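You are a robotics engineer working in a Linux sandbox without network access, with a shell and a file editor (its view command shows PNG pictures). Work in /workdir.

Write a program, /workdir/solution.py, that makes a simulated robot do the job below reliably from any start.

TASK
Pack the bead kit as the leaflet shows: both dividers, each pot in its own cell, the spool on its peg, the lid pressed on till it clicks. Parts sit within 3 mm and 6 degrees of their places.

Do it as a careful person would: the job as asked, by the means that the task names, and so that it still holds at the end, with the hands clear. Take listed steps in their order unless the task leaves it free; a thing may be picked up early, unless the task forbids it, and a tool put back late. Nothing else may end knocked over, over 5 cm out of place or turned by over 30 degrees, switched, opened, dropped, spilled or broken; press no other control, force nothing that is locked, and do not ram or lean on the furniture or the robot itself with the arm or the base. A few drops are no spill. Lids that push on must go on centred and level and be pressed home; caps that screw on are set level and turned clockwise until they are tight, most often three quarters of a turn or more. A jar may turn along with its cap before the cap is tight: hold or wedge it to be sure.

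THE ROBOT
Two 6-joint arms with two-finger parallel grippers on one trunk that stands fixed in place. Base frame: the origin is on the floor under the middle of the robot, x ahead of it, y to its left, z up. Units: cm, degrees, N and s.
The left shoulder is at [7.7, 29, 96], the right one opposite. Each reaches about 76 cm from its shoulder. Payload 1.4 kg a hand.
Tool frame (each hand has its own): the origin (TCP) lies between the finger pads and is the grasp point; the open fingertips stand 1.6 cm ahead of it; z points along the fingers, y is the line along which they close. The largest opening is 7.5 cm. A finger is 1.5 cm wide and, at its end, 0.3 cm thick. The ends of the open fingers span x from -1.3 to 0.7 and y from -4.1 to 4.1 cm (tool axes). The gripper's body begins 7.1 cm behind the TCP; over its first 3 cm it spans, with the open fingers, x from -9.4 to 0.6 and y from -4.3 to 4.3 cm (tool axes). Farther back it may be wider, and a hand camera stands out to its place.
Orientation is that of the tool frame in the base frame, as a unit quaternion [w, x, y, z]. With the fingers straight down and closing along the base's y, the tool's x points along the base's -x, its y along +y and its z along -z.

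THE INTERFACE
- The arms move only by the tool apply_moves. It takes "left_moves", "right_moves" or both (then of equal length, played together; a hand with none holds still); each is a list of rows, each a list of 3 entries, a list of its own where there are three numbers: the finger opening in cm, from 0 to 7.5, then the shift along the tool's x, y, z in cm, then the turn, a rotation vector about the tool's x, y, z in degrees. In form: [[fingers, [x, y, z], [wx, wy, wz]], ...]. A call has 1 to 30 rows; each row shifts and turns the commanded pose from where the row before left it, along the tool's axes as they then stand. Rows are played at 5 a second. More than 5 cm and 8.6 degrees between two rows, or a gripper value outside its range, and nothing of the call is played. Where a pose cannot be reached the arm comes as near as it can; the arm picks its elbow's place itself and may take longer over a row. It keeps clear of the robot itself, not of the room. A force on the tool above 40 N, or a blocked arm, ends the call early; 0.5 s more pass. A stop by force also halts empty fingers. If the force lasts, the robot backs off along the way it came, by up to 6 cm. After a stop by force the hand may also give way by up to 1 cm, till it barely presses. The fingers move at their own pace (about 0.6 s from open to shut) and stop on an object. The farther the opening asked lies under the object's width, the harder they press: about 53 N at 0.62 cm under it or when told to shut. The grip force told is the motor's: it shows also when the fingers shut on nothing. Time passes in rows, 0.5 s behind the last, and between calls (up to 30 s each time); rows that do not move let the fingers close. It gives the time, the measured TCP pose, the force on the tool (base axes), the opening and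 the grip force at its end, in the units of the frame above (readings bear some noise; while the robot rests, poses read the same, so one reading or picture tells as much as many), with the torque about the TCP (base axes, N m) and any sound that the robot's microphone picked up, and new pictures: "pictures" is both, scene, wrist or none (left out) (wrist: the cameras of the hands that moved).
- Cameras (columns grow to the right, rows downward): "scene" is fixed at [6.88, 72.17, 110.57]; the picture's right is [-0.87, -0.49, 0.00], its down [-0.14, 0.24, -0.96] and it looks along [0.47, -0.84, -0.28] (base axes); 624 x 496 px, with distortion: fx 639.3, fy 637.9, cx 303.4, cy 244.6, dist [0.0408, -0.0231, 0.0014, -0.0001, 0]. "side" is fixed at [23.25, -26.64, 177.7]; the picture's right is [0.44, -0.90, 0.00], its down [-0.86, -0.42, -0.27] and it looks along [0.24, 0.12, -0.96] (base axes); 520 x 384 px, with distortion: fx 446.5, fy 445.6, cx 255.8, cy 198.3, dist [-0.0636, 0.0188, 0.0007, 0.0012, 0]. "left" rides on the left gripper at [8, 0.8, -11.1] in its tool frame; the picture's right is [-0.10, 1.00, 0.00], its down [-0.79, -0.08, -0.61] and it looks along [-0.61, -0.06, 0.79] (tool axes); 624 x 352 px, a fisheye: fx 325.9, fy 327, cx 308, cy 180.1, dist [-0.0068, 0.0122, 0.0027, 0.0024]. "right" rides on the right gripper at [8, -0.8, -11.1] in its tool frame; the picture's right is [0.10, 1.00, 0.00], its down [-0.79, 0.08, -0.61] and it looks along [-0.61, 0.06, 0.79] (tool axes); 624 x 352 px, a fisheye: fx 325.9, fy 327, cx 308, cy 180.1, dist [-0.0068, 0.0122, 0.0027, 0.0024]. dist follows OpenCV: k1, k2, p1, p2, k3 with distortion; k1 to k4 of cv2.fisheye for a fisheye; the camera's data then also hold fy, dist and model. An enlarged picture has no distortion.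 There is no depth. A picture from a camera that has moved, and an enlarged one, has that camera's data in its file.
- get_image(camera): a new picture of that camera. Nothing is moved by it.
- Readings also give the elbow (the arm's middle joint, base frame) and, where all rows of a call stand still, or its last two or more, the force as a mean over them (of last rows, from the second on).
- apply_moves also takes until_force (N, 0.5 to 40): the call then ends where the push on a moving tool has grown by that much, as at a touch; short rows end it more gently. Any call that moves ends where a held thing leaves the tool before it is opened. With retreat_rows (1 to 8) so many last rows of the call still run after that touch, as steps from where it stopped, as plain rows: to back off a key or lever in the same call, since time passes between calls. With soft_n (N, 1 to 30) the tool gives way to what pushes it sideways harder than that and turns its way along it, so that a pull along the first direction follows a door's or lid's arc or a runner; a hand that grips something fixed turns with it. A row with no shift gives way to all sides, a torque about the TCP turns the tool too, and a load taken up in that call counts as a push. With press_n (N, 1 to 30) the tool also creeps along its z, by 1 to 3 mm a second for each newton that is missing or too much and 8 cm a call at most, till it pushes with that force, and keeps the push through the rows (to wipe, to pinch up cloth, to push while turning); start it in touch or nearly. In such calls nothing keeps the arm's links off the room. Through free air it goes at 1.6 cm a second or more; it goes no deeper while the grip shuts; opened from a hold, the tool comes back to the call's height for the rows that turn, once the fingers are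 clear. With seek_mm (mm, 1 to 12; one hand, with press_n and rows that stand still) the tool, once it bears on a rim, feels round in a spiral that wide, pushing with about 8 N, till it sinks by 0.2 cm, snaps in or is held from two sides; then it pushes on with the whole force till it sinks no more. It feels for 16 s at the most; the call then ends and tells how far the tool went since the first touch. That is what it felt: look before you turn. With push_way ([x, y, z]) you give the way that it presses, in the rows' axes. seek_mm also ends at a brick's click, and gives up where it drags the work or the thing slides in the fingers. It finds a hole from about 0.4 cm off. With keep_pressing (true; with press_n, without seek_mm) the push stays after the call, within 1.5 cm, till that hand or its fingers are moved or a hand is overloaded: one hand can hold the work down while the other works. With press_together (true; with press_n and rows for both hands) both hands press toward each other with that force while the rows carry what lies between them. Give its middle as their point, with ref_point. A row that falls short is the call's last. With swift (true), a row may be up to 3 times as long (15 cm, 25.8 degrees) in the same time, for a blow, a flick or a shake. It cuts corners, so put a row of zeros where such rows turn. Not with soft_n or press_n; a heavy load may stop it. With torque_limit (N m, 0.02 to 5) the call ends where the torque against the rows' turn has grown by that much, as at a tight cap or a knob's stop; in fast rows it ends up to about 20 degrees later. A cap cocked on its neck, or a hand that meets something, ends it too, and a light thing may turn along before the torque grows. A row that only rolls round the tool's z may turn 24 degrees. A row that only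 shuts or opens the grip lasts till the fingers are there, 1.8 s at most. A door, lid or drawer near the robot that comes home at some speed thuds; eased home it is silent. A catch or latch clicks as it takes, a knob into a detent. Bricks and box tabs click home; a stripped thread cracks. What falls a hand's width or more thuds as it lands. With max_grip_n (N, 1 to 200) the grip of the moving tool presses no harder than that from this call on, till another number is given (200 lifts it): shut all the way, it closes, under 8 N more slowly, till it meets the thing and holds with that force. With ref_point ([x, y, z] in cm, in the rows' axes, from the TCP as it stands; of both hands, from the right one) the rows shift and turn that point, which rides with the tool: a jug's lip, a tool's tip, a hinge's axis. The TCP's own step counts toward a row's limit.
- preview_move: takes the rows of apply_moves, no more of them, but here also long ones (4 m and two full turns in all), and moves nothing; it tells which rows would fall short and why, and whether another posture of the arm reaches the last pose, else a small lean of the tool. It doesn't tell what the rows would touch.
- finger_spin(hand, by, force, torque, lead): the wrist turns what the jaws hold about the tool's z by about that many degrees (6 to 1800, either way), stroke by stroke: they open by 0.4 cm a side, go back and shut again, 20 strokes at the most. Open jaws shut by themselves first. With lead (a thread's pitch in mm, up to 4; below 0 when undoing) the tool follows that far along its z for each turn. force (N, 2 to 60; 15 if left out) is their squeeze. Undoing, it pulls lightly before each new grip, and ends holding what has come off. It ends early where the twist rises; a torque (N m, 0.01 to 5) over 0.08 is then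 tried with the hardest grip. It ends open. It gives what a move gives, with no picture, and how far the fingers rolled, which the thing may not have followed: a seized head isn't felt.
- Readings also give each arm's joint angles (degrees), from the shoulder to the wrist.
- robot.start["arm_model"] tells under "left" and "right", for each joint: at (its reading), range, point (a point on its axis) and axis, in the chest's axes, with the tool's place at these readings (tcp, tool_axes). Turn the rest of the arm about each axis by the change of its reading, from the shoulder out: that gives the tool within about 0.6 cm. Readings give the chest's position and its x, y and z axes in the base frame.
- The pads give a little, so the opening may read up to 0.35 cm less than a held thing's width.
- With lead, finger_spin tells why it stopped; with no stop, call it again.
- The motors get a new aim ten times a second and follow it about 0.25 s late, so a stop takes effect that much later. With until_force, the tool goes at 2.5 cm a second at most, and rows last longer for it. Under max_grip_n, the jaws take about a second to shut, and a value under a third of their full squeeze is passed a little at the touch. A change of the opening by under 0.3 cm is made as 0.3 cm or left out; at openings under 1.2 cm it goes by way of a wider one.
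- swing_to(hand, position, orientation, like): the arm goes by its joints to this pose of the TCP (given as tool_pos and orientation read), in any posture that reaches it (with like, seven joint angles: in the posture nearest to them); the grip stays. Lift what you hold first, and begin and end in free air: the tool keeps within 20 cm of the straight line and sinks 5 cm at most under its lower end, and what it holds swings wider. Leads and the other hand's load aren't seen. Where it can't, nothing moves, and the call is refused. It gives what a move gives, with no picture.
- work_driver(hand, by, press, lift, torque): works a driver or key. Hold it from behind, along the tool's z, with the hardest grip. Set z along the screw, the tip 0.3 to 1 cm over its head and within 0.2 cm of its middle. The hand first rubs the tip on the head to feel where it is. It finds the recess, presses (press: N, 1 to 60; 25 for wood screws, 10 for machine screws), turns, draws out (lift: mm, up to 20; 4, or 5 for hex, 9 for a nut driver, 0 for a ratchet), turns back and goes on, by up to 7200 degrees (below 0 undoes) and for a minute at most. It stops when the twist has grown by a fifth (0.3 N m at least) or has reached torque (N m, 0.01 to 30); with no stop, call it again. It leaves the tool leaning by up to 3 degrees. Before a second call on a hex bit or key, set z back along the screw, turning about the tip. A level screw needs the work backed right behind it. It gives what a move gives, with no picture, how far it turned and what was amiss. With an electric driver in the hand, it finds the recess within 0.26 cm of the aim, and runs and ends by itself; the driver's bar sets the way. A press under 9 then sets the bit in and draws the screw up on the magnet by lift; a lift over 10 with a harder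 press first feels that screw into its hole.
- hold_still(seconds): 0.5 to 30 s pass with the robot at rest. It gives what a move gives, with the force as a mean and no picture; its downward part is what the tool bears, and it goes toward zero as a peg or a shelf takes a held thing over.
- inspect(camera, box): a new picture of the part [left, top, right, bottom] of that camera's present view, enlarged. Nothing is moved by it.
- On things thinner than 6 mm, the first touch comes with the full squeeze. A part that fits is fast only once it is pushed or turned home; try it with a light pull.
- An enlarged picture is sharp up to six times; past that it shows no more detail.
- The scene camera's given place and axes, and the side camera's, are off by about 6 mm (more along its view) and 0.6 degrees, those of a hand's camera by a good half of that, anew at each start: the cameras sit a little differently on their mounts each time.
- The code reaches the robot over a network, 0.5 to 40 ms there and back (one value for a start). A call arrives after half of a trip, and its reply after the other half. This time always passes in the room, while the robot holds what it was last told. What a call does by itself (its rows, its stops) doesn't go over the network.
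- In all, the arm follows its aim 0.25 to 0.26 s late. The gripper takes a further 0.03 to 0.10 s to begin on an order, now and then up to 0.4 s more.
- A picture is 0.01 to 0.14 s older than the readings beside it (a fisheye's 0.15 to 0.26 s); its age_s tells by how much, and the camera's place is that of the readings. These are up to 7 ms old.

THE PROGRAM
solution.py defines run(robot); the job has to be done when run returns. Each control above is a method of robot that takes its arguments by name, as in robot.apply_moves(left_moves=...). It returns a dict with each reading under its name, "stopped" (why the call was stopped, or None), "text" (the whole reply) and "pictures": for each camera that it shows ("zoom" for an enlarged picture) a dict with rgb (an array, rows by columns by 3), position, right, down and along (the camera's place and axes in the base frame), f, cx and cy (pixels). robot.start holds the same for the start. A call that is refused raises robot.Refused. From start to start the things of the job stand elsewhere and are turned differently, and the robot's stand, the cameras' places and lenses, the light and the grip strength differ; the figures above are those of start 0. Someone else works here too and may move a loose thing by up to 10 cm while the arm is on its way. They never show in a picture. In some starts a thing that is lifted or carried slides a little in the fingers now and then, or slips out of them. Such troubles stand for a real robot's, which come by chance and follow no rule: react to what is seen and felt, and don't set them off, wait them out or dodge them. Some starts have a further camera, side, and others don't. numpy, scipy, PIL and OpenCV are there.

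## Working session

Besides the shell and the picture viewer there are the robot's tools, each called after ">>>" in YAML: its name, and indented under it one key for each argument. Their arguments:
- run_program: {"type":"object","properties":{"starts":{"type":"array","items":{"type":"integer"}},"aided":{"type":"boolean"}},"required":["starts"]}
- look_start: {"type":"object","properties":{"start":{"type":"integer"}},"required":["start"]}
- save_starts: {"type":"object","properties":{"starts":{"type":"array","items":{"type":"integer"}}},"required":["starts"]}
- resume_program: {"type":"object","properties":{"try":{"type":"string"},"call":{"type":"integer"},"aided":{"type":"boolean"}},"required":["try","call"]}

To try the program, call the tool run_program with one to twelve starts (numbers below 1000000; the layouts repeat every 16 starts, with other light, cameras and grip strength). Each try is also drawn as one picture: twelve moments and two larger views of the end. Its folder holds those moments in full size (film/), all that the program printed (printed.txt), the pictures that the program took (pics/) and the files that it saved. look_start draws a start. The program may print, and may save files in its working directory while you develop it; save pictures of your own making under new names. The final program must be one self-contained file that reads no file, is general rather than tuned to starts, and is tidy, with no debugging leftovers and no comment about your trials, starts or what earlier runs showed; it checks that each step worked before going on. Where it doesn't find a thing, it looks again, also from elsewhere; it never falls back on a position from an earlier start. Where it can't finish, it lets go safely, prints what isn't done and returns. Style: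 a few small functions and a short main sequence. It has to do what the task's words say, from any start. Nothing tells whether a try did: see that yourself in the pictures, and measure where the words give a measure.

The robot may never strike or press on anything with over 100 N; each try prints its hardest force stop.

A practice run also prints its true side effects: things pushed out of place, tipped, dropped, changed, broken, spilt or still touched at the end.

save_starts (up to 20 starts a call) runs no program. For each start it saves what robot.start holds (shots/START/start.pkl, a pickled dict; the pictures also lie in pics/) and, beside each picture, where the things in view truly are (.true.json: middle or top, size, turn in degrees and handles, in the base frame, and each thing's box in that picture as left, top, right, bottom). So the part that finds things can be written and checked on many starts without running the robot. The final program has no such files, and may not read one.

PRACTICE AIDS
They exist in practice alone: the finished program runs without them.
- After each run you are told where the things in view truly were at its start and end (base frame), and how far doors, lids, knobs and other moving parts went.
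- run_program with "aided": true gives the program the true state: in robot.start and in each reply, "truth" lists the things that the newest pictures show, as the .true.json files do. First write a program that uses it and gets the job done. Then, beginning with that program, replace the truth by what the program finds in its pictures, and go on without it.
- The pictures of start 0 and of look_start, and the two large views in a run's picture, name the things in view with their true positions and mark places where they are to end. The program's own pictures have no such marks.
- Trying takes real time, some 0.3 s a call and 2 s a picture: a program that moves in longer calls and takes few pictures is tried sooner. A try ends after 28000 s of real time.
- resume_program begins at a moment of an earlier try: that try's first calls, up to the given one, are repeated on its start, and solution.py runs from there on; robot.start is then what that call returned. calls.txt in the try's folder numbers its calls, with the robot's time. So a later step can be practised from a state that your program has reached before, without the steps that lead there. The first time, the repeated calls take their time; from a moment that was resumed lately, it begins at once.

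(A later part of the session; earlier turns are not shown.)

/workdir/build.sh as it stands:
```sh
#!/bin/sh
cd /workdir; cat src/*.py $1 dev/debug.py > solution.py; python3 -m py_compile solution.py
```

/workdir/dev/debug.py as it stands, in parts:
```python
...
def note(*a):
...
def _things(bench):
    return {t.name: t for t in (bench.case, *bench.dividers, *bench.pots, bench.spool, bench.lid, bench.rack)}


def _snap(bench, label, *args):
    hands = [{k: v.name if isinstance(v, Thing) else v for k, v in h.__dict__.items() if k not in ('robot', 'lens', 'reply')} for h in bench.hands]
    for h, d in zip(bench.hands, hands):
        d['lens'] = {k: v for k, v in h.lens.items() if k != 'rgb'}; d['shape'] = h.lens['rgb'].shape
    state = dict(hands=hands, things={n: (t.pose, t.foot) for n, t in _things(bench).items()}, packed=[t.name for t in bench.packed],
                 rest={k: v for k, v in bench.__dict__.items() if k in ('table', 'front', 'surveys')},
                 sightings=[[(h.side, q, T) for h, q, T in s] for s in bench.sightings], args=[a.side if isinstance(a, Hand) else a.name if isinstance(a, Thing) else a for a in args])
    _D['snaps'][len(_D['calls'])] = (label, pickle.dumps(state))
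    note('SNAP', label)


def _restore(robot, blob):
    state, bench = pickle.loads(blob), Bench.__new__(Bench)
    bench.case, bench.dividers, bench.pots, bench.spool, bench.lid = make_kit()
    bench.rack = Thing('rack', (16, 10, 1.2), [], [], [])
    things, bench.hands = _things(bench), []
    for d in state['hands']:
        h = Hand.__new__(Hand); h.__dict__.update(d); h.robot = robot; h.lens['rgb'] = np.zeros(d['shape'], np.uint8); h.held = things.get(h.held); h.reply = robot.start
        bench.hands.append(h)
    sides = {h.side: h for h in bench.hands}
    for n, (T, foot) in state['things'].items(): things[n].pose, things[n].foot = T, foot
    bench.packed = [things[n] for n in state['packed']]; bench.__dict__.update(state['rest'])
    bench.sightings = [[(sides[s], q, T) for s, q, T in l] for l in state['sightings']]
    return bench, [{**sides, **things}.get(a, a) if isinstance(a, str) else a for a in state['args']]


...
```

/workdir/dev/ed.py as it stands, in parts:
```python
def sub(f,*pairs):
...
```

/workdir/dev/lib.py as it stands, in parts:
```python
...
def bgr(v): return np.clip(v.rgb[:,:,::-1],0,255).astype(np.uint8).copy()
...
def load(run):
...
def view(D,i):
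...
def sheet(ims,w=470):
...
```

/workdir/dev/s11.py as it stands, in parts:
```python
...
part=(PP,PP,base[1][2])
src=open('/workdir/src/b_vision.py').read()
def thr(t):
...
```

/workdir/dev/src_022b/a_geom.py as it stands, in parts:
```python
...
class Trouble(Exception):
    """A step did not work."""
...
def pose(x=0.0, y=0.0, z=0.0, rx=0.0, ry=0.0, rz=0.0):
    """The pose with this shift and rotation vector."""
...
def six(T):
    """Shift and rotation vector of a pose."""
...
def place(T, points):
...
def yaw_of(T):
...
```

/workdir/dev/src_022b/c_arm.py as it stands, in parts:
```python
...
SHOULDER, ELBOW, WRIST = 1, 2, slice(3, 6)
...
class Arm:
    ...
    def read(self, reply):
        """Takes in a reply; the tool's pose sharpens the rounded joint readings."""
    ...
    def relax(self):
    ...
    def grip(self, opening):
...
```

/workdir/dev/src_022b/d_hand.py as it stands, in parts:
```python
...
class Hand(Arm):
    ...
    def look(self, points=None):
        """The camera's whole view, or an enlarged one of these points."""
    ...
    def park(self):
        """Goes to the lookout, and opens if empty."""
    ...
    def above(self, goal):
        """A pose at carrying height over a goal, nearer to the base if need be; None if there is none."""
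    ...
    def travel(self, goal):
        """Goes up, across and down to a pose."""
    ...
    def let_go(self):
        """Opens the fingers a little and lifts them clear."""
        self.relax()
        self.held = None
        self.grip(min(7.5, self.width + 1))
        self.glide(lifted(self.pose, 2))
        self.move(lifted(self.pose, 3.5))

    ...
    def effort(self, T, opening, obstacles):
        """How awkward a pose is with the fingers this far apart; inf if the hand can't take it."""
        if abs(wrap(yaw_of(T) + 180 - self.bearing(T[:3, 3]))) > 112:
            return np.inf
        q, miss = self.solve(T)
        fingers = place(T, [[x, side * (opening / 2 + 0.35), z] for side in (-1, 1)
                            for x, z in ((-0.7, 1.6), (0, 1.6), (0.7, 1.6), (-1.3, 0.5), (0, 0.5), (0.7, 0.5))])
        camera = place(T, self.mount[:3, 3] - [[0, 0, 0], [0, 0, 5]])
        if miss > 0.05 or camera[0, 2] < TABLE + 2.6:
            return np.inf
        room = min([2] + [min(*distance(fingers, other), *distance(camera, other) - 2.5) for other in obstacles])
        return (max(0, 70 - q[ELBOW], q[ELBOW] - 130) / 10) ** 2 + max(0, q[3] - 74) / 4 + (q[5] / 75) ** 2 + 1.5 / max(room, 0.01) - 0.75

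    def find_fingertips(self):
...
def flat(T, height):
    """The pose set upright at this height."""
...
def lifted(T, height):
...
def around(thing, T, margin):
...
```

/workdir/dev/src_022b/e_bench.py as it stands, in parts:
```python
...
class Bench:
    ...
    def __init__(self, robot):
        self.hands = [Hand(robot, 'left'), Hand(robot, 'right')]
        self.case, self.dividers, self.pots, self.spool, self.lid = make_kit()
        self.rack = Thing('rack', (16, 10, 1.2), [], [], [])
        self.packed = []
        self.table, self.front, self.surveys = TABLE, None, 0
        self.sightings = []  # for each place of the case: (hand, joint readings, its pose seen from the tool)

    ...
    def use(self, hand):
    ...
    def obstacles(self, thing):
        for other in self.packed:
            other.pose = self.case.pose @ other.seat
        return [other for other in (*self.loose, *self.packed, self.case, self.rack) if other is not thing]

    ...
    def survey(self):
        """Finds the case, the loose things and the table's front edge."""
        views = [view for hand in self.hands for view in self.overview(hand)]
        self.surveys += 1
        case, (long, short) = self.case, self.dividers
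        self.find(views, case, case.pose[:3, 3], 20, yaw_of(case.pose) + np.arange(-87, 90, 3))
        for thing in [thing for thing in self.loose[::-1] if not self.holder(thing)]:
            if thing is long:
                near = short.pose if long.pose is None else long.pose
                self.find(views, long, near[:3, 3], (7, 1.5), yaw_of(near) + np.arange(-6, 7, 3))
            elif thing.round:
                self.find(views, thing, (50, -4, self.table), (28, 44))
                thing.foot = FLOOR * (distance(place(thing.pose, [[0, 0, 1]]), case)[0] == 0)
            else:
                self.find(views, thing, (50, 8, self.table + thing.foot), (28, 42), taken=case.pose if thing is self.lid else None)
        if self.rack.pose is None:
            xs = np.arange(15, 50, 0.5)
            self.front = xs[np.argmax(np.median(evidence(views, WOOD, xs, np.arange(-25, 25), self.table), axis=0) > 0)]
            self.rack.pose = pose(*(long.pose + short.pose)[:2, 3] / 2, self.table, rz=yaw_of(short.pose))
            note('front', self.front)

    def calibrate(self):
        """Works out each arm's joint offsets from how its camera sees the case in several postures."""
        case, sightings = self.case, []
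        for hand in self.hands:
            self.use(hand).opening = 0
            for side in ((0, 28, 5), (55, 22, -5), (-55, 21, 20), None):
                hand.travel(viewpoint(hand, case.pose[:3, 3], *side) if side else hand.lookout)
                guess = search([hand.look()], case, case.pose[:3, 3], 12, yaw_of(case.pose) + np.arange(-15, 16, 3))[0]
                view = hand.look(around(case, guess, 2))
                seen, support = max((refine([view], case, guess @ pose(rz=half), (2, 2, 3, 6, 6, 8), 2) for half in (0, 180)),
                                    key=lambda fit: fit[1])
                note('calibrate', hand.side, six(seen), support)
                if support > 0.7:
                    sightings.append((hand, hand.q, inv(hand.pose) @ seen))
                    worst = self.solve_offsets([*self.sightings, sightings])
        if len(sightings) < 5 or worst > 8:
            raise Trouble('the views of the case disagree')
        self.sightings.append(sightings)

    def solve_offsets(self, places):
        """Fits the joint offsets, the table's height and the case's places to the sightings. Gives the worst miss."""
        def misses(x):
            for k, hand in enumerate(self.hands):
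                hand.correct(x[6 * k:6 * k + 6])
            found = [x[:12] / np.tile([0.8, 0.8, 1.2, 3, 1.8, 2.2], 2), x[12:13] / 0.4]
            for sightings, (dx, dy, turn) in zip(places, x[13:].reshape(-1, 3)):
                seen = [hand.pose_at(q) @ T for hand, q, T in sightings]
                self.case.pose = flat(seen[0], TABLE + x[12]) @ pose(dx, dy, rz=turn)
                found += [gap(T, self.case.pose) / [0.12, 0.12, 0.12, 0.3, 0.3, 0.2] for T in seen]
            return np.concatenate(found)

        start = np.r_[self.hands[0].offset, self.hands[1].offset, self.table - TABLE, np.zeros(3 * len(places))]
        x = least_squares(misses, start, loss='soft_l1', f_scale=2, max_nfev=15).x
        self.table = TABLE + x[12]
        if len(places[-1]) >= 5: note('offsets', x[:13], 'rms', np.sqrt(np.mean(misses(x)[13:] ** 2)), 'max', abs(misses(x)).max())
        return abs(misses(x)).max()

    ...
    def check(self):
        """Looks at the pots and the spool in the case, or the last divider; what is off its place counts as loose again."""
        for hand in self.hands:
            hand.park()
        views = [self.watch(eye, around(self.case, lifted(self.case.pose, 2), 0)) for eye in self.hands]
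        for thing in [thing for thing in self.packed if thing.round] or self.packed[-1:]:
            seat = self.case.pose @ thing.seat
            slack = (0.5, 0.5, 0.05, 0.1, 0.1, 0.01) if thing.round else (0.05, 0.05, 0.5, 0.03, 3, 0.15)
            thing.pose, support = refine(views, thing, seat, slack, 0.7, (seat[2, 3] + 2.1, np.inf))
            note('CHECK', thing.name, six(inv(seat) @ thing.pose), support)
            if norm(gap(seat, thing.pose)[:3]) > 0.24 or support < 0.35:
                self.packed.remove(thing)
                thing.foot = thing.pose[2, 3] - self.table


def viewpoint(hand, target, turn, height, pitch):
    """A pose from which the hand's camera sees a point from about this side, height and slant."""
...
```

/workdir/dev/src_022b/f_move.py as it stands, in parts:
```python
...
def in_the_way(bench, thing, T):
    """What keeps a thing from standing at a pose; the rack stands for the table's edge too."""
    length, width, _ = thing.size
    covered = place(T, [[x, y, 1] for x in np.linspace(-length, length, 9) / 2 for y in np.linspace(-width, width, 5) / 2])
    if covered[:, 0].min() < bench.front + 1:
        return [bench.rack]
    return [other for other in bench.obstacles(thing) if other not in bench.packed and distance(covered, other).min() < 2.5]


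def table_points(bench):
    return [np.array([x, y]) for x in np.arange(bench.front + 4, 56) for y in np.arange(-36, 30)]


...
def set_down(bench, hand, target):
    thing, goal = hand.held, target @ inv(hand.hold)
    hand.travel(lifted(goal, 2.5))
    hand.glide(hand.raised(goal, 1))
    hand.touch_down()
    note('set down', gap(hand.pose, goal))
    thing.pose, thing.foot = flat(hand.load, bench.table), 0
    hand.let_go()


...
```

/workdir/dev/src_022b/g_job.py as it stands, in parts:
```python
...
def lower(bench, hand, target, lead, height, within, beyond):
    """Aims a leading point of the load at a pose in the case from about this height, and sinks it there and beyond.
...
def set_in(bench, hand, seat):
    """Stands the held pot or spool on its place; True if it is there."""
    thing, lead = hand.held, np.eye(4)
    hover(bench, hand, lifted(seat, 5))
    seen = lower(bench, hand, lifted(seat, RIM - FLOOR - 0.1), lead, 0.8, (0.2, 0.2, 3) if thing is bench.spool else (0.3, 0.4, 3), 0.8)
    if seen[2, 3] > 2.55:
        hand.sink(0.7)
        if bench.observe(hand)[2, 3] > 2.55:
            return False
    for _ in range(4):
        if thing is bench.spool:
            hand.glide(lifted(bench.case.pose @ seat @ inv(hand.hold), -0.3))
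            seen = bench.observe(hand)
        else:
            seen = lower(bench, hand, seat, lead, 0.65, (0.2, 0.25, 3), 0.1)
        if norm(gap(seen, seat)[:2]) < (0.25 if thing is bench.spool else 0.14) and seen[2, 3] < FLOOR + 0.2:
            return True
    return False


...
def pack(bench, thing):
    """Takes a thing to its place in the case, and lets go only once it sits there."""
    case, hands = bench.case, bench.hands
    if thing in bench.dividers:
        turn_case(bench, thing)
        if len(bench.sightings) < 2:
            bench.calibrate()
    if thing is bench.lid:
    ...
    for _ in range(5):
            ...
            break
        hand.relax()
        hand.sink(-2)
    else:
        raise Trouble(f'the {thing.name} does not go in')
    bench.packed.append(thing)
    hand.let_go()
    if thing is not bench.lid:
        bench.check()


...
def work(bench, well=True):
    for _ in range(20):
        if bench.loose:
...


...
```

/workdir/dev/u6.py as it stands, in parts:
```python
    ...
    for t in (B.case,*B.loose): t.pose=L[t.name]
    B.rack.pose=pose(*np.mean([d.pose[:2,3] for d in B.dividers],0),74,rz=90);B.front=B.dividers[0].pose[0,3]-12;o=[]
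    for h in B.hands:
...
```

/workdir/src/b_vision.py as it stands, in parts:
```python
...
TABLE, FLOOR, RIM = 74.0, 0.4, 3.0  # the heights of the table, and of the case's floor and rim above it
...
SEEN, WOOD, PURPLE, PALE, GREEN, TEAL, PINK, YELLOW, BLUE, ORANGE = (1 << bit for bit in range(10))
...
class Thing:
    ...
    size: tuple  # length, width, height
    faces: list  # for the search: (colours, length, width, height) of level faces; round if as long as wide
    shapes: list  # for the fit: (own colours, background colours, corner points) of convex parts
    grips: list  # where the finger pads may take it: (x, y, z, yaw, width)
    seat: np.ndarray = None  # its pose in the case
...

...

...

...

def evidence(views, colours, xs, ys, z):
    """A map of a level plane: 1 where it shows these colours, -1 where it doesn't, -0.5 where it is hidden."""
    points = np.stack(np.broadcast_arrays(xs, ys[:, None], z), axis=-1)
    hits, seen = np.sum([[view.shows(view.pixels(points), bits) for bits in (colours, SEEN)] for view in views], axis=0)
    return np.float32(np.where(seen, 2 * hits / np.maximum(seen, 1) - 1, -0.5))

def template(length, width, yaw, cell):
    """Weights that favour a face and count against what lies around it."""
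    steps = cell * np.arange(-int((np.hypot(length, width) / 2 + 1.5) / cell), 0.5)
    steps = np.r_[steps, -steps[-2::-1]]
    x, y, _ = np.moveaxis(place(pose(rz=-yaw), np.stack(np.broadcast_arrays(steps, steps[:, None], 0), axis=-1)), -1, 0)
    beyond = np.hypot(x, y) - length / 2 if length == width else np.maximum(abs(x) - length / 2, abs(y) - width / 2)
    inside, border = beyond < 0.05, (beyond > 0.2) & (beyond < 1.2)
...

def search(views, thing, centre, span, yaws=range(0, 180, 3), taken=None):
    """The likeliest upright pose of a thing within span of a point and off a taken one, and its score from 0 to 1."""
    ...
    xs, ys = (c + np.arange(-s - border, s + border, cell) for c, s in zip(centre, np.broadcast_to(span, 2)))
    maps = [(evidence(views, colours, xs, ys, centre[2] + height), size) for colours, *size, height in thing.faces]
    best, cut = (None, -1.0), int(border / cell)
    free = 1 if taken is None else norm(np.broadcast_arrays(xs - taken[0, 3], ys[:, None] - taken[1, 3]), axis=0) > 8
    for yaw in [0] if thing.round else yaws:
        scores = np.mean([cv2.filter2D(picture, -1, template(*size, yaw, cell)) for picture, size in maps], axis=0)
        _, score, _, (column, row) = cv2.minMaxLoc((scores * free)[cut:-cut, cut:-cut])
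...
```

```bash
cd /workdir; python3 - <<'E'
import sys;sys.path.insert(0,'dev')
from ed import sub
sub('b_vision.py',
('''def template(length, width, yaw, cell):
    """Weights that favour a face and count against what lies around it."""
    steps = cell * np.arange(-int((np.hypot(length, width) / 2 + 1.5) / cell), 0.5)
    steps = np.r_[steps, -steps[-2::-1]]
    x, y, _ = np.moveaxis(place(pose(rz=-yaw), np.stack(np.broadcast_arrays(steps, steps[:, None], 0), axis=-1)), -1, 0)
''','''def template(length, width, T, cell):
    """Weights that favour a face at a pose and count against what lies around it."""
    count = int((np.hypot(length, width) / 2 + norm(T[:2, 3]) + 1.5) / cell)
    steps = cell * np.arange(-count, count + 1)
    x, y, _ = np.moveaxis(place(inv(T), grid(steps, steps, 0)), -1, 0)
'''),
('''def evidence(views, colours, xs, ys, z):''','''def grid(xs, ys, z):
    return np.stack(np.broadcast_arrays(xs, ys[:, None], z), axis=-1)


def evidence(views, colours, points):'''),
('''    points = np.stack(np.broadcast_arrays(xs, ys[:, None], z), axis=-1)
    hits''','''    hits'''),
('yaws=range(0, 180, 3), taken=None):','yaws=range(0, 180, 3), taken=None, contents=()):'),
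('''    maps = [(evidence(views, colours, xs, ys, centre[2] + height), size) for colours, *size, height in thing.faces]
''','''    faces = [(np.eye(4), *face) for face in thing.faces] + [(part.seat, *part.faces[0]) for part in contents if part.round]
    maps = [(evidence(views, colours, grid(xs, ys, centre[2] + T[2, 3] + height)), size, T) for T, colours, *size, height in faces]
'''),
('''norm(np.broadcast_arrays(xs - taken[0, 3], ys[:, None] - taken[1, 3]), axis=0) > 8''','''norm(grid(xs, ys, centre[2]) - taken[:3, 3], axis=-1) > 8'''),
('template(*size, yaw, cell)) for picture, size in maps]','template(*size, pose(rz=yaw) @ T, cell)) for picture, size, T in maps]'),
)
sub('d_hand.py',
('''        self.relax()
        self.held = None
''','''        self.held = None
'''),
("""        return (max(0, 70 - q[ELBOW], q[ELBOW] - 130) / 10) ** 2 + max(0, q[3] - 74) / 4 + (q[5] / 75) ** 2 + 1.5 / max(room, 0.01) - 0.75
""","""        joints = (max(0, 70 - q[ELBOW], q[ELBOW] - 130) / 10) ** 2 + max(0, q[3] - 74) / 4 + (q[5] / 75) ** 2
        return joints + max(0, self.inward * T[1, 3] - 14) + 1.5 / max(room, 0.01) - 0.75
"""))
sub('e_bench.py',
("""        self.rack = Thing('rack', (16, 10, 1.2), [], [], [])
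""","""        self.rack, self.clutter = Thing('rack', (16, 10, 1.2)), Thing('clutter', (60, 40, 5))
"""),
("        self.table, self.front, self.surveys = TABLE, None, 0\n","        self.table, self.corner, self.surveys = TABLE, None, 0\n"),
("self.case, self.rack) if other","self.case, self.rack, self.clutter) if other"),
('''"""Finds the case, the loose things and the table's front edge."""''','''"""Finds the case and the loose things."""'''),
("yaw_of(case.pose) + np.arange(-87, 90, 3))","yaw_of(case.pose) + np.arange(-87, 90, 3), contents=self.packed)"),
("""        if self.rack.pose is None:
            xs = np.arange(15, 50, 0.5)
            self.front = xs[np.argmax(np.median(evidence(views, WOOD, xs, np.arange(-25, 25), self.table), axis=0) > 0)]
            self.rack.pose = pose(*(long.pose + short.pose)[:2, 3] / 2, self.table, rz=yaw_of(short.pose))
            note('front', self.front)
""","""        if self.corner is None:
            self.rack.pose = pose(*(long.pose + short.pose)[:2, 3] / 2, self.table, rz=yaw_of(short.pose))
            self.find_bounds(views)

    def find_bounds(self, views):
        \"\"\"Finds where the bare table ends: at its front right corner, and at the clutter on its left.\"\"\"
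        xs, ys = np.arange(15, 55, 0.5), np.arange(-65, 65, 0.5)
        bare = evidence(views, WOOD, grid(xs, ys, self.table)) > 0
        front = xs[np.argmax(bare.mean(axis=0) > 0.35)]
        right, *_, left = ys[bare[:, abs(xs - front - 8) < 7].mean(axis=1) > 0.85]
        self.corner, self.clutter.pose = np.array([front, right]), pose(front + 30, left + 20, self.table)
        note('bounds', front, right, left)
"""),
("""                    worst = self.solve_offsets([*self.sightings, sightings])
        if len(sightings) < 5 or worst > 8:
            raise Trouble('the views of the case disagree')
        self.sightings.append(sightings)
""","""                    self.solve_offsets([*self.sightings, sightings])
        while len(sightings) > 5:
            misses = self.solve_offsets([*self.sightings, sightings])[-len(sightings):]
            if misses.max() < 6:
                return self.sightings.append(sightings)
            del sightings[misses.argmax()]
        raise Trouble('the views of the case disagree')
"""),
("Gives the worst miss.","Gives each one's miss."),
("        return abs(misses(x)).max()","        return abs(misses(x)[13:]).reshape(-1, 6).max(axis=1)"),
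("> 0.24 or support","> 0.2 or support"),
)
sub('b_vision.py',
("""    faces: list  # for the search""","""    faces: list = ()  # for the search"""),
("""    shapes: list  # for""","""    shapes: list = ()  # for"""),
("""    grips: list  # where""","""    grips: list = ()  # where"""))
sub('f_move.py',
("the rack stands for the table's edge too","the clutter stands for the table's edges too"),
("""    if covered[:, 0].min() < bench.front + 1:
        return [bench.rack]""","""    if (covered[:, :2] < bench.corner + 1).any():
        return [bench.clutter]"""),
("[np.array([x, y]) for x in np.arange(bench.front + 4, 56) for y in np.arange(-36, 30)]","[bench.corner + step for step in product(range(4, 26), range(5, 75))]"),
("""    note('set down'""","""    hand.relax()
    note('set down'"""))
sub('g_job.py',
("lower(bench, hand, seat, lead, 0.65, (0.2, 0.25, 3), 0.1)","lower(bench, hand, lifted(seat, 0.08), lead, 0.6, (0.2, 0.25, 3), 0.2)"),
("""    bench.packed.append(thing)
""","""    bench.packed.append(thing)
    if not thing.round:
        hand.relax()
"""),
("range(20)","range(30)"))
E
python3 - <<'E'
import re
p='/workdir/dev/debug.py';s=open(p).read()
s=s.replace("bench.lid, bench.rack)}","bench.lid, bench.rack, bench.clutter)}").replace("('table', 'front', 'surveys')","('table', 'corner', 'surveys')")
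s=s.replace("bench.rack = Thing('rack', (16, 10, 1.2), [], [], [])","bench.rack, bench.clutter = Thing('rack', (16, 10, 1.2)), Thing('clutter', (60, 40, 5))")
s=s.replace("    bench.sightings = [[(sides","    if 'front' in state['rest']: y = bench.rack.pose[1, 3]; bench.corner = np.array([bench.front, y - 70]); bench.clutter.pose = pose(bench.front + 30, y + 42.5, 74)\n    bench.sightings = [[(sides")
open(p,'w').write(s)
p='/workdir/dev/u6.py';s=open(p).read()
s=s.replace("B.front=B.dividers[0].pose[0,3]-12;","x,y=B.dividers[0].pose[:2,3];B.corner=np.array([x-11.5,y-70]);B.clutter.pose=pose(x+18.5,y+42.5,74);")
open(p,'w').write(s)
E
cd dev; (python3 u6.py 0 1 2 3 4 5 6 7 > u6a.txt & python3 u6.py 8 9 10 11 12 13 14 15 > u6b.txt; wait); cat u6a.txt u6b.txt | cut -c1-700
```

```text
0 4s [cas r p0 e62/95 r-67/73 ->[41, -4, 137]] | lon l p10 e105/76 r-70/0 | [blu r p30 e75/134 r2/-31 ->[40, -30, 30]] | [cas r p0 e72/88 r-11/75 ->[40, -2, 51]] | sho l p10 e87/63 r-69/0 | pin r p20 e52/96 r5/6 | [yel r p50 e77/128 r1/6 ->[34, 6, 45]] | yel l p0 e93/65 r-4/38 | blu r p0 e101/66 r0/56 | ora r p20 e105/67 r-5/47 | spo r p10 e69/98 r5/1 | [lid l p60 e111/59 r0/49 ->[40, -20, 0]] | lid r p10 e109/78 r16/-10
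1 4s [cas r p0 e99/72 r35/-3 ->[36, -4, 132]] | lon l p0 e119/72 r-70/0 | [cas r p0 e72/101 r-3/75 ->[36, -4, 46]] | sho l p10 e107/71 r-74/0 | [pin r p40 e71/131 r6/9 ->[29, 4, 45]] | pin l p0 e98/68 r3/3 | yel r p0 e109/66 r5/-56 | blu r p20 e67/102 r-1/53 | ora r p10 e75/74 r7/51 | spo l p0 e72/66 r40/-59 | [lid l p55 e68/62 r92/-35 ->[48, -16, -90]] | lid r p0 e72/78 r-65/-3
2 4s [pin r p20 e81/125 r7/-5 ->[40, -24, 15]] | [spo r p20 e74/104 r0/0 ->[48, -30, 0]] | [cas r p30 e38/74 r49/-109 ->[42, 3, 142]] | lon l p0 e106/74 r-73/0 | [yel r p0 e80/116 r-1/0 ->[35, -30, 0]] | [cas l p0 e70/69 r87/6 ->[40, 1, 54]] | sho l p10 e92/72 r-76/0 | pin r p10 e113/72 r-34/5 | yel r p20 e135/69 r44/6 | blu r p10 e110/68 r0/44 | ora r p20 e122/62 r-7/31 | spo r p0 e72/75 r0/1 | [lid l p50 e91/63 r8/51 ->[40, -16, 0]] | lid r p10 e106/69 r20/-11
3 3s [cas l p10 e78/71 r90/-5 ->[41, 0, 139]] | lon l p0 e106/65 r-73/0 | [cas r p0 e62/80 r-11/74 ->[40, 1, 54]] | sho l p10 e92/71 r-76/0 | pin r p10 e94/72 r-6/5 | yel r p20 e120/69 r2/6 | blu r p10 e64/68 r2/44 | ora r p20 e112/61 r-5/31 | spo r p0 e113/75 r-4/1 | [lid l p40 e64/75 r21/12 ->[48, -10, -120]] | lid r p10 e71/69 r-33/-11
4 2s lon l p0 e122/92 r75/-2 | [cas l p0 e79/102 r-8/78 ->[36, 1, -138]] | sho l p0 e106/63 r74/0 | pin r p0 e67/69 r-15/0 | yel l p20 e65/96 r7/3 | blu l p20 e69/109 r-2/-3 | ora r p20 e58/111 r1/-53 | spo r p20 e58/83 r4/2 | [lid l p40 e67/72 r100/-11 ->[46, -14, -60]] | lid r p0 e81/64 r76/2
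5 5s [cas l p10 e66/47 r-74/91 ->[47, 3, 146]] | lon l p10 e94/75 r83/0 | [cas r p20 e72/71 r-20/74 ->[45, 3, 59]] | sho l p20 e76/81 r85/0 | pin r p20 e92/73 r1/0 | yel r p20 e76/45 r4/0 | blu r p20 e87/65 r0/24 | [ora l p55 e65/118 r-4/3 ->[39, -10, -45]] | ora l p20 e67/78 r-24/-2 | [spo r p40 e74/133 r0/30 ->[39, -10, 0]] | spo r p0 e86/66 r0/64 | [lid l p55 e65/85 r-19/11 ->[49, -14, -120]] | lid r p20 e86/69 r-38/-17
6 6s [blu r p10 e69/114 r6/0 ->[40, -30, 0]] | [spo r p20 e73/124 r-4/-10 ->[40, -36, 0]] | [cas l p20 e70/70 r14/-4 ->[47, -1, 142]] | lon l p10 e95/64 r-86/0 | [cas r p10 e64/65 r-19/71 ->[45, 3, 59]] | sho l p20 e76/81 r-88/0 | [pin l p60 e67/130 r4/64 ->[39, 14, 30]] | pin l p0 e91/67 r-3/-52 | yel l p20 e56/95 r3/-3 | blu r p20 e122/65 r-44/24 | [ora r p20 e75/113 r2/1 ->[39, -10, 30]] | ora l p20 e67/78 r-24/-2 | spo r p0 e99/67 r3/64 | [lid l p60 e64/73 r50/40 ->[45, -14, 0]] | lid r p20 e102/69 r21/-17
7 3s [cas l p30 e73/67 r6/-100 ->[38, -1, 137]] | lon l p0 e119/75 r-70/0 | [cas l p0 e70/67 r-81/-6 ->[37, 4, -134]] | sho l p0 e104/70 r-70/0 | pin l p0 e108/67 r0/-3 | yel r p0 e97/79 r-8/-1 | blu r p0 e97/66 r-5/59 | ora r p0 e72/82 r-2/-36 | spo r p20 e121/71 r0/1 | [lid l p30 e78/75 r0/-12 ->[43, -10, -150]] | lid r p10 e87/71 r-1/1
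8 5s [ora r p20 e67/126 r2/-2 ->[40, -32, 0]] | [cas l p10 e114/71 r-29/5 ->[41, 0, 139]] | lon l p0 e108/65 r77/0 | [cas r p0 e62/80 r-11/74 ->[40, 1, 54]] | sho l p10 e94/72 r80/0 | pin r p10 e115/72 r-29/5 | yel r p20 e116/69 r-7/6 | [blu r p30 e65/98 r0/-5 ->[34, 10, 60]] | blu l p10 e112/68 r5/2 | ora r p20 e126/62 r-2/31 | spo r p20 e48/106 r3/1 | [lid l p40 e79/75 r-3/12 ->[48, -10, -120]] | lid r p10 e71/69 r-33/-11
9 8s [ora r p0 e67/101 r-43/0 ->[40, -30, 0]] | [cas l p20 e110/81 r26/-5 ->[41, -4, 137]] | lon l p10 e110/76 r82/0 | [yel r p30 e80/122 r-1/4 ->[46, -26, 0]] | [cas r p0 e72/80 r-11/74 ->[40, 1, 54]] | sho l p10 e93/71 r80/0 | [pin r p40 e78/111 r-3/-5 ->[34, 10, 60]] | pin l p0 e99/69 r5/3 | yel r p20 e109/69 r4/6 | [blu r p50 e74/121 r-3/-4 ->[34, 10, 60]] | blu l p10 e112/68 r5/2 | ora r p20 e126/61 r0/31 | [spo l p30 e63/133 r-2/36 ->[34, 10, 0]] | spo l p0 e101/66 r4/-59 | [lid l p40 e85/75 r3/12 ->[48, -10, -120]] | lid r p10 e71/69 r-33/-11
10 4s [ora r p0 e70/101 r4/0 ->[40, -30, 0]] | [cas l p30 e50/50 r7/99 ->[41, -1, 138]] | lon l p10 e109/81 r-77/0 | [spo r p30 e69/119 r1/-2 ->[47, -32, 0]] | [cas r p0 e66/80 r-11/74 ->[40, 1, 54]] | sho l p10 e92/71 r-76/0 | pin r p10 e63/72 r4/5 | yel r p20 e132/69 r6/6 | blu r p10 e90/68 r-33/44 | ora r p20 e126/61 r0/31 | spo r p0 e76/75 r-1/1 | [lid l p50 e100/63 r3/51 ->[40, -16, 0]] | lid r p10 e106/69 r20/-11
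11 4s [cas r p0 e67/75 r-53/-3 ->[36, -5, 131]] | lon l p0 e123/69 r-79/0 | [cas r p0 e75/78 r-3/-80 ->[37, -2, -139]] | sho l p10 e110/73 r-82/0 | pin l p10 e108/70 r-2/-3 | yel r p0 e71/92 r1/-1 | [blu r p40 e73/126 r0/-4 ->[30, 6, 60]] | blu l p0 e100/71 r0/-3 | ora r p0 e129/95 r1/-36 | spo r p20 e59/85 r-1/0 | [lid l p40 e54/61 r89/-11 ->[48, -14, -60]] | lid r p0 e74/68 r74/0
12 3s [pin r p10 e78/114 r-1/0 ->[40, -30, 0]] | [cas r p10 e54/50 r48/-97 ->[41, 0, 139]] | lon l p0 e109/65 r-80/0 | [cas r p0 e62/90 r-11/75 ->[40, -3, 50]] | sho l p20 e95/80 r-87/0 | pin r p0 e101/67 r0/33 | yel r p20 e77/80 r7/7 | blu r p0 e103/65 r0/42 | ora r p20 e101/71 r1/47 | spo l p10 e82/64 r31/-5 | [lid l p40 e82/61 r-4/13 ->[49, -14, -120]] | lid r p10 e72/80 r-37/-10
13 4s [cas r p0 e74/69 r-43/-3 ->[36, -3, 133]] | lon l p0 e123/75 r-79/0 | [cas r p0 e69/75 r-3/-78 ->[36, 1, -138]] | sho l p0 e108/63 r-77/0 | pin r p0 e124/69 r-3/0 | yel r p0 e85/90 r5/0 | [blu l p40 e80/132 r-1/-70 ->[29, 8, -105]] | blu l p0 e107/80 r0/-3 | ora r p0 e107/92 r-3/-34 | spo r p20 e67/83 r4/2 | [lid l p40 e88/72 r-64/-12 ->[47, -12, -60]] | lid r p0 e76/64 r77/2
14 7s [cas l p10 e72/42 r28/-91 ->[47, 2, 145]] | lon l p10 e93/73 r-79/0 | [cas r p20 e75/71 r-19/74 ->[45, 3, 59]] | sho l p20 e76/81 r-81/0 | pin r p20 e103/73 r-1/0 | yel r p20 e99/45 r-3/0 | [blu r p40 e62/131 r1/31 ->[39, -10, 0]] | blu l p20 e67/78 r-24/2 | [ora r p20 e80/113 r0/1 ->[39, -10, 30]] | ora l p20 e67/78 r-24/-2 | [spo l p60 e63/119 r-9/3 ->[39, -10, -45]] | spo r p0 e86/66 r0/64 | [lid l p55 e52/68 r-55/43 ->[45, -14, 0]] | lid r p20 e102/69 r21/-17
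15 5s [cas l p20 e86/70 r-12/4 ->[47, -1, 142]] | lon l p10 e95/64 r-86/0 | [cas r p10 e64/65 r-19/71 ->[45, 3, 59]] | sho l p20 e76/81 r-88/0 | [pin l p50 e74/113 r-10/4 ->[39, -10, -45]] | pin r p20 e113/73 r1/0 | yel r p20 e107/45 r0/0 | blu r p20 e122/65 r-4/24 | [ora r p60 e56/135 r0/46 ->[39, -10, -15]] | ora l p20 e67/78 r-24/-2 | spo r p10 e60/74 r-3/-4 | [lid l p40 e79/68 r3/-11 ->[47, -14, -150]] | lid r p20 e96/69 r-8/-17
```

```bash
cd /workdir; cat > /tmp/drop.tpl <<'E'

def put_on(bench, hand, seat):
    hand.travel(hand.above(bench.case.pose @ seat @ pose(DX, DY, rz=DYAW) @ inv(hand.hold)))
    hand.grip(4)
    hand.held.pose, hand.held = flat(hand.load, TABLE), None
    note('dropped', six(bench.lid.pose))
    for h in bench.hands: h.park()
    for h in bench.hands: h.look(around(bench.lid, lifted(bench.lid.pose, 3), 4))
    for h in bench.hands:
        for side in ((0, 24, 5), (55, 20, 15), (-55, 20, 15)):
            bench.use(h).opening = 0
            h.travel(viewpoint(h, bench.lid.pose[:3, 3] + [0, 0, 6], *side))
            h.look(around(bench.lid, lifted(bench.lid.pose, 3), 3))
    bench.survey()
E
cat > dev/drop.sh <<'E'
#!/bin/sh
sed "s/DX/$1/; s/DYAW/$3/; s/DY/$2/" /tmp/drop.tpl > /tmp/drop.py; python3 /workdir/dev/rs.py 022_start49 put_on /tmp/drop.py
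E
chmod +x dev/drop.sh; dev/drop.sh -1 -2 12
```

```text
put_on  483
```

>>> resume_program:
  try: "022_start49"
  call: 483
  aided: true

```text
start 49: the program ran to its end; ended at 901 s after 35 calls; force stops 0; side effects: none; picture: runs/023_start49/film.png
truly, at the start (base frame, cm): purple bead case middle [36.9, -11.7, 75.5], turned 76.0 degrees; long divider middle [36.7, 23.5, 75.8], turned -90.0 degrees; short divider middle [41.7, 23.5, 75.8], turned -90.0 degrees; pink bead pot middle [57.1, 0.9, 76.1], turned -141.0 degrees; yellow bead pot middle [37.4, -33.6, 76.1], turned -118.0 degrees; blue bead pot middle [57.9, -31.2, 76.1], turned -150.0 degrees; orange bead pot middle [47.7, -11.1, 76.1], turned -103.0 degrees; elastic cord spool middle [43.1, 7.8, 76.0], turned -77.0 degrees; clear case lid middle [54.5, 25.7, 76.7], turned 72.0 degrees
truly, at the end (base frame, cm): purple bead case middle [36.5, -4.8, 75.5], turned 46.0 degrees; long divider middle [38.6, -2.6, 75.6], turned -134.0 degrees; short divider middle [38.6, -2.6, 75.6], turned -45.0 degrees; pink bead pot middle [35.2, -2.5, 76.5], turned -161.0 degrees; yellow bead pot middle [38.9, 1.0, 76.5], turned -11.0 degrees; blue bead pot middle [38.3, -6.0, 76.5], turned -149.0 degrees; orange bead pot middle [42.1, -2.3, 76.5], turned -134.0 degrees; elastic cord spool middle [32.9, -8.4, 76.4], turned -137.0 degrees; clear case lid middle [37.4, -6.5, 80.1], turned -125.0 degrees; gift box middle [40.2, 55.5, 76.0], turned -90.0 degrees
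arange(-87, 90, 3), contents=self.packed)
    ~~~~~~~~~^^^^^^^^^^^^^^^^^^^^^^^^^^^^^^^^^^^^^^^^^^^^^^^^^^^^^^^^^^^^^^^^^^^^^^^^^^^^^^^^^^^^^^^^^^^^^^^^^^^^
  File "solution.py", line 679, in find
    raise Trouble(f'the {thing.name} is not to be seen')
<run_path>.Trouble: the case is not to be seen
```

```bash
cd /workdir; dev/drop.sh -2 -6 25
```

```text
put_on  483
```

>>> resume_program:
  try: "022_start49"
  call: 483
  aided: true

```text
start 49: the program ran to its end; ended at 901 s after 36 calls; force stops 0; side effects: none; picture: runs/024_start49/film.png
truly, at the start (base frame, cm): purple bead case middle [36.9, -11.7, 75.5], turned 76.0 degrees; long divider middle [36.7, 23.5, 75.8], turned -90.0 degrees; short divider middle [41.7, 23.5, 75.8], turned -90.0 degrees; pink bead pot middle [57.1, 0.9, 76.1], turned -141.0 degrees; yellow bead pot middle [37.4, -33.6, 76.1], turned -118.0 degrees; blue bead pot middle [57.9, -31.2, 76.1], turned -150.0 degrees; orange bead pot middle [47.7, -11.1, 76.1], turned -103.0 degrees; elastic cord spool middle [43.1, 7.8, 76.0], turned -77.0 degrees; clear case lid middle [54.5, 25.7, 76.7], turned 72.0 degrees
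truly, at the end (base frame, cm): purple bead case middle [36.5, -4.8, 75.5], turned 46.0 degrees; long divider middle [38.6, -2.6, 75.6], turned -134.0 degrees; short divider middle [38.6, -2.6, 75.6], turned -45.0 degrees; pink bead pot middle [35.2, -2.9, 76.5], turned -160.0 degrees; yellow bead pot middle [38.9, 1.0, 76.5], turned -11.0 degrees; blue bead pot middle [38.3, -6.0, 76.5], turned -149.0 degrees; orange bead pot middle [42.1, -2.3, 76.5], turned -133.0 degrees; elastic cord spool middle [32.8, -8.4, 76.4], turned -139.0 degrees; clear case lid middle [40.2, -11.3, 79.5], turned -113.0 degrees; gift box middle [40.2, 55.5, 76.0], turned -90.0 degrees
```

```bash
cd /workdir; dev/drop.sh -8 -4 30
```

```text
put_on  483
```

>>> resume_program:
  try: "022_start49"
  call: 483
  aided: true

```text
start 49: the program ran to its end; ended at 899 s after 37 calls; force stops 0; side effects: none; picture: runs/025_start49/film.png
truly, at the start (base frame, cm): purple bead case middle [36.9, -11.7, 75.5], turned 76.0 degrees; long divider middle [36.7, 23.5, 75.8], turned -90.0 degrees; short divider middle [41.7, 23.5, 75.8], turned -90.0 degrees; pink bead pot middle [57.1, 0.9, 76.1], turned -141.0 degrees; yellow bead pot middle [37.4, -33.6, 76.1], turned -118.0 degrees; blue bead pot middle [57.9, -31.2, 76.1], turned -150.0 degrees; orange bead pot middle [47.7, -11.1, 76.1], turned -103.0 degrees; elastic cord spool middle [43.1, 7.8, 76.0], turned -77.0 degrees; clear case lid middle [54.5, 25.7, 76.7], turned 72.0 degrees
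truly, at the end (base frame, cm): purple bead case middle [36.5, -4.8, 75.5], turned 46.0 degrees; long divider middle [38.5, -2.6, 75.6], turned -134.0 degrees; short divider middle [38.6, -2.6, 75.6], turned -45.0 degrees; pink bead pot middle [35.2, -2.9, 76.5], turned -160.0 degrees; yellow bead pot middle [38.9, 1.0, 76.5], turned -11.0 degrees; blue bead pot middle [38.1, -5.9, 76.5], turned -150.0 degrees; orange bead pot middle [42.1, -2.4, 76.5], turned -134.0 degrees; elastic cord spool middle [32.9, -8.4, 76.4], turned -137.0 degrees; clear case lid middle [33.2, -13.3, 79.0], turned -104.0 degrees; gift box middle [40.2, 55.5, 76.0], turned -90.0 degrees
```

```bash
cd /workdir; dev/drop.sh 2 -8.5 -10
```

```text
put_on  483
```

>>> resume_program:
  try: "022_start49"
  call: 483
  aided: true

```text
start 49: the program ran to its end; ended at 902 s after 36 calls; force stops 0; side effects: none; picture: runs/026_start49/film.png
truly, at the start (base frame, cm): purple bead case middle [36.9, -11.7, 75.5], turned 76.0 degrees; long divider middle [36.7, 23.5, 75.8], turned -90.0 degrees; short divider middle [41.7, 23.5, 75.8], turned -90.0 degrees; pink bead pot middle [57.1, 0.9, 76.1], turned -141.0 degrees; yellow bead pot middle [37.4, -33.6, 76.1], turned -118.0 degrees; blue bead pot middle [57.9, -31.2, 76.1], turned -150.0 degrees; orange bead pot middle [47.7, -11.1, 76.1], turned -103.0 degrees; elastic cord spool middle [43.1, 7.8, 76.0], turned -77.0 degrees; clear case lid middle [54.5, 25.7, 76.7], turned 72.0 degrees
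truly, at the end (base frame, cm): purple bead case middle [36.5, -4.8, 75.5], turned 46.0 degrees; long divider middle [38.6, -2.6, 75.6], turned -135.0 degrees; short divider middle [38.5, -2.6, 75.6], turned -45.0 degrees; pink bead pot middle [35.2, -2.9, 76.5], turned -160.0 degrees; yellow bead pot middle [38.9, 1.0, 76.5], turned -12.0 degrees; blue bead pot middle [38.2, -5.9, 76.5], turned -151.0 degrees; orange bead pot middle [42.0, -2.4, 76.5], turned -134.0 degrees; elastic cord spool middle [32.9, -8.4, 76.4], turned -137.0 degrees; clear case lid middle [43.0, -11.8, 78.7], turned -150.0 degrees; gift box middle [40.2, 55.5, 76.0], turned -90.0 degrees
```

```bash
cd /workdir/dev; python3 - <<'E'
from lib import *
ims=[]
for r in ('023','024','025','026'):
    D=load(r+'_start49');print(D['truth']['lid'])
    for i in (0,1,2,5): ims.append(bgr(view(D,i)))
sheet(ims,470)
E
```

```text
{'name': 'clear case lid', 'centre': [37.4, -6.5, 80.1], 'size': [17.2, 10.0, 5.4], 'yaw': -125.0, 'tilt': 14, 'foot_top_z': [75.6, 84.6]}
{'name': 'clear case lid', 'centre': [40.2, -11.3, 79.5], 'size': [17.2, 10.0, 5.4], 'yaw': -113.0, 'tilt': 18, 'foot_top_z': [74.0, 85.1]}
{'name': 'clear case lid', 'centre': [33.2, -13.3, 79.0], 'size': [17.2, 10.0, 5.4], 'yaw': -104.0, 'tilt': 16, 'foot_top_z': [74.0, 84.0]}
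{'name': 'clear case lid', 'centre': [43.0, -11.8, 78.7], 'size': [17.2, 10.0, 5.4], 'yaw': -150.0, 'tilt': 27, 'foot_top_z': [74.0, 83.5]}
```

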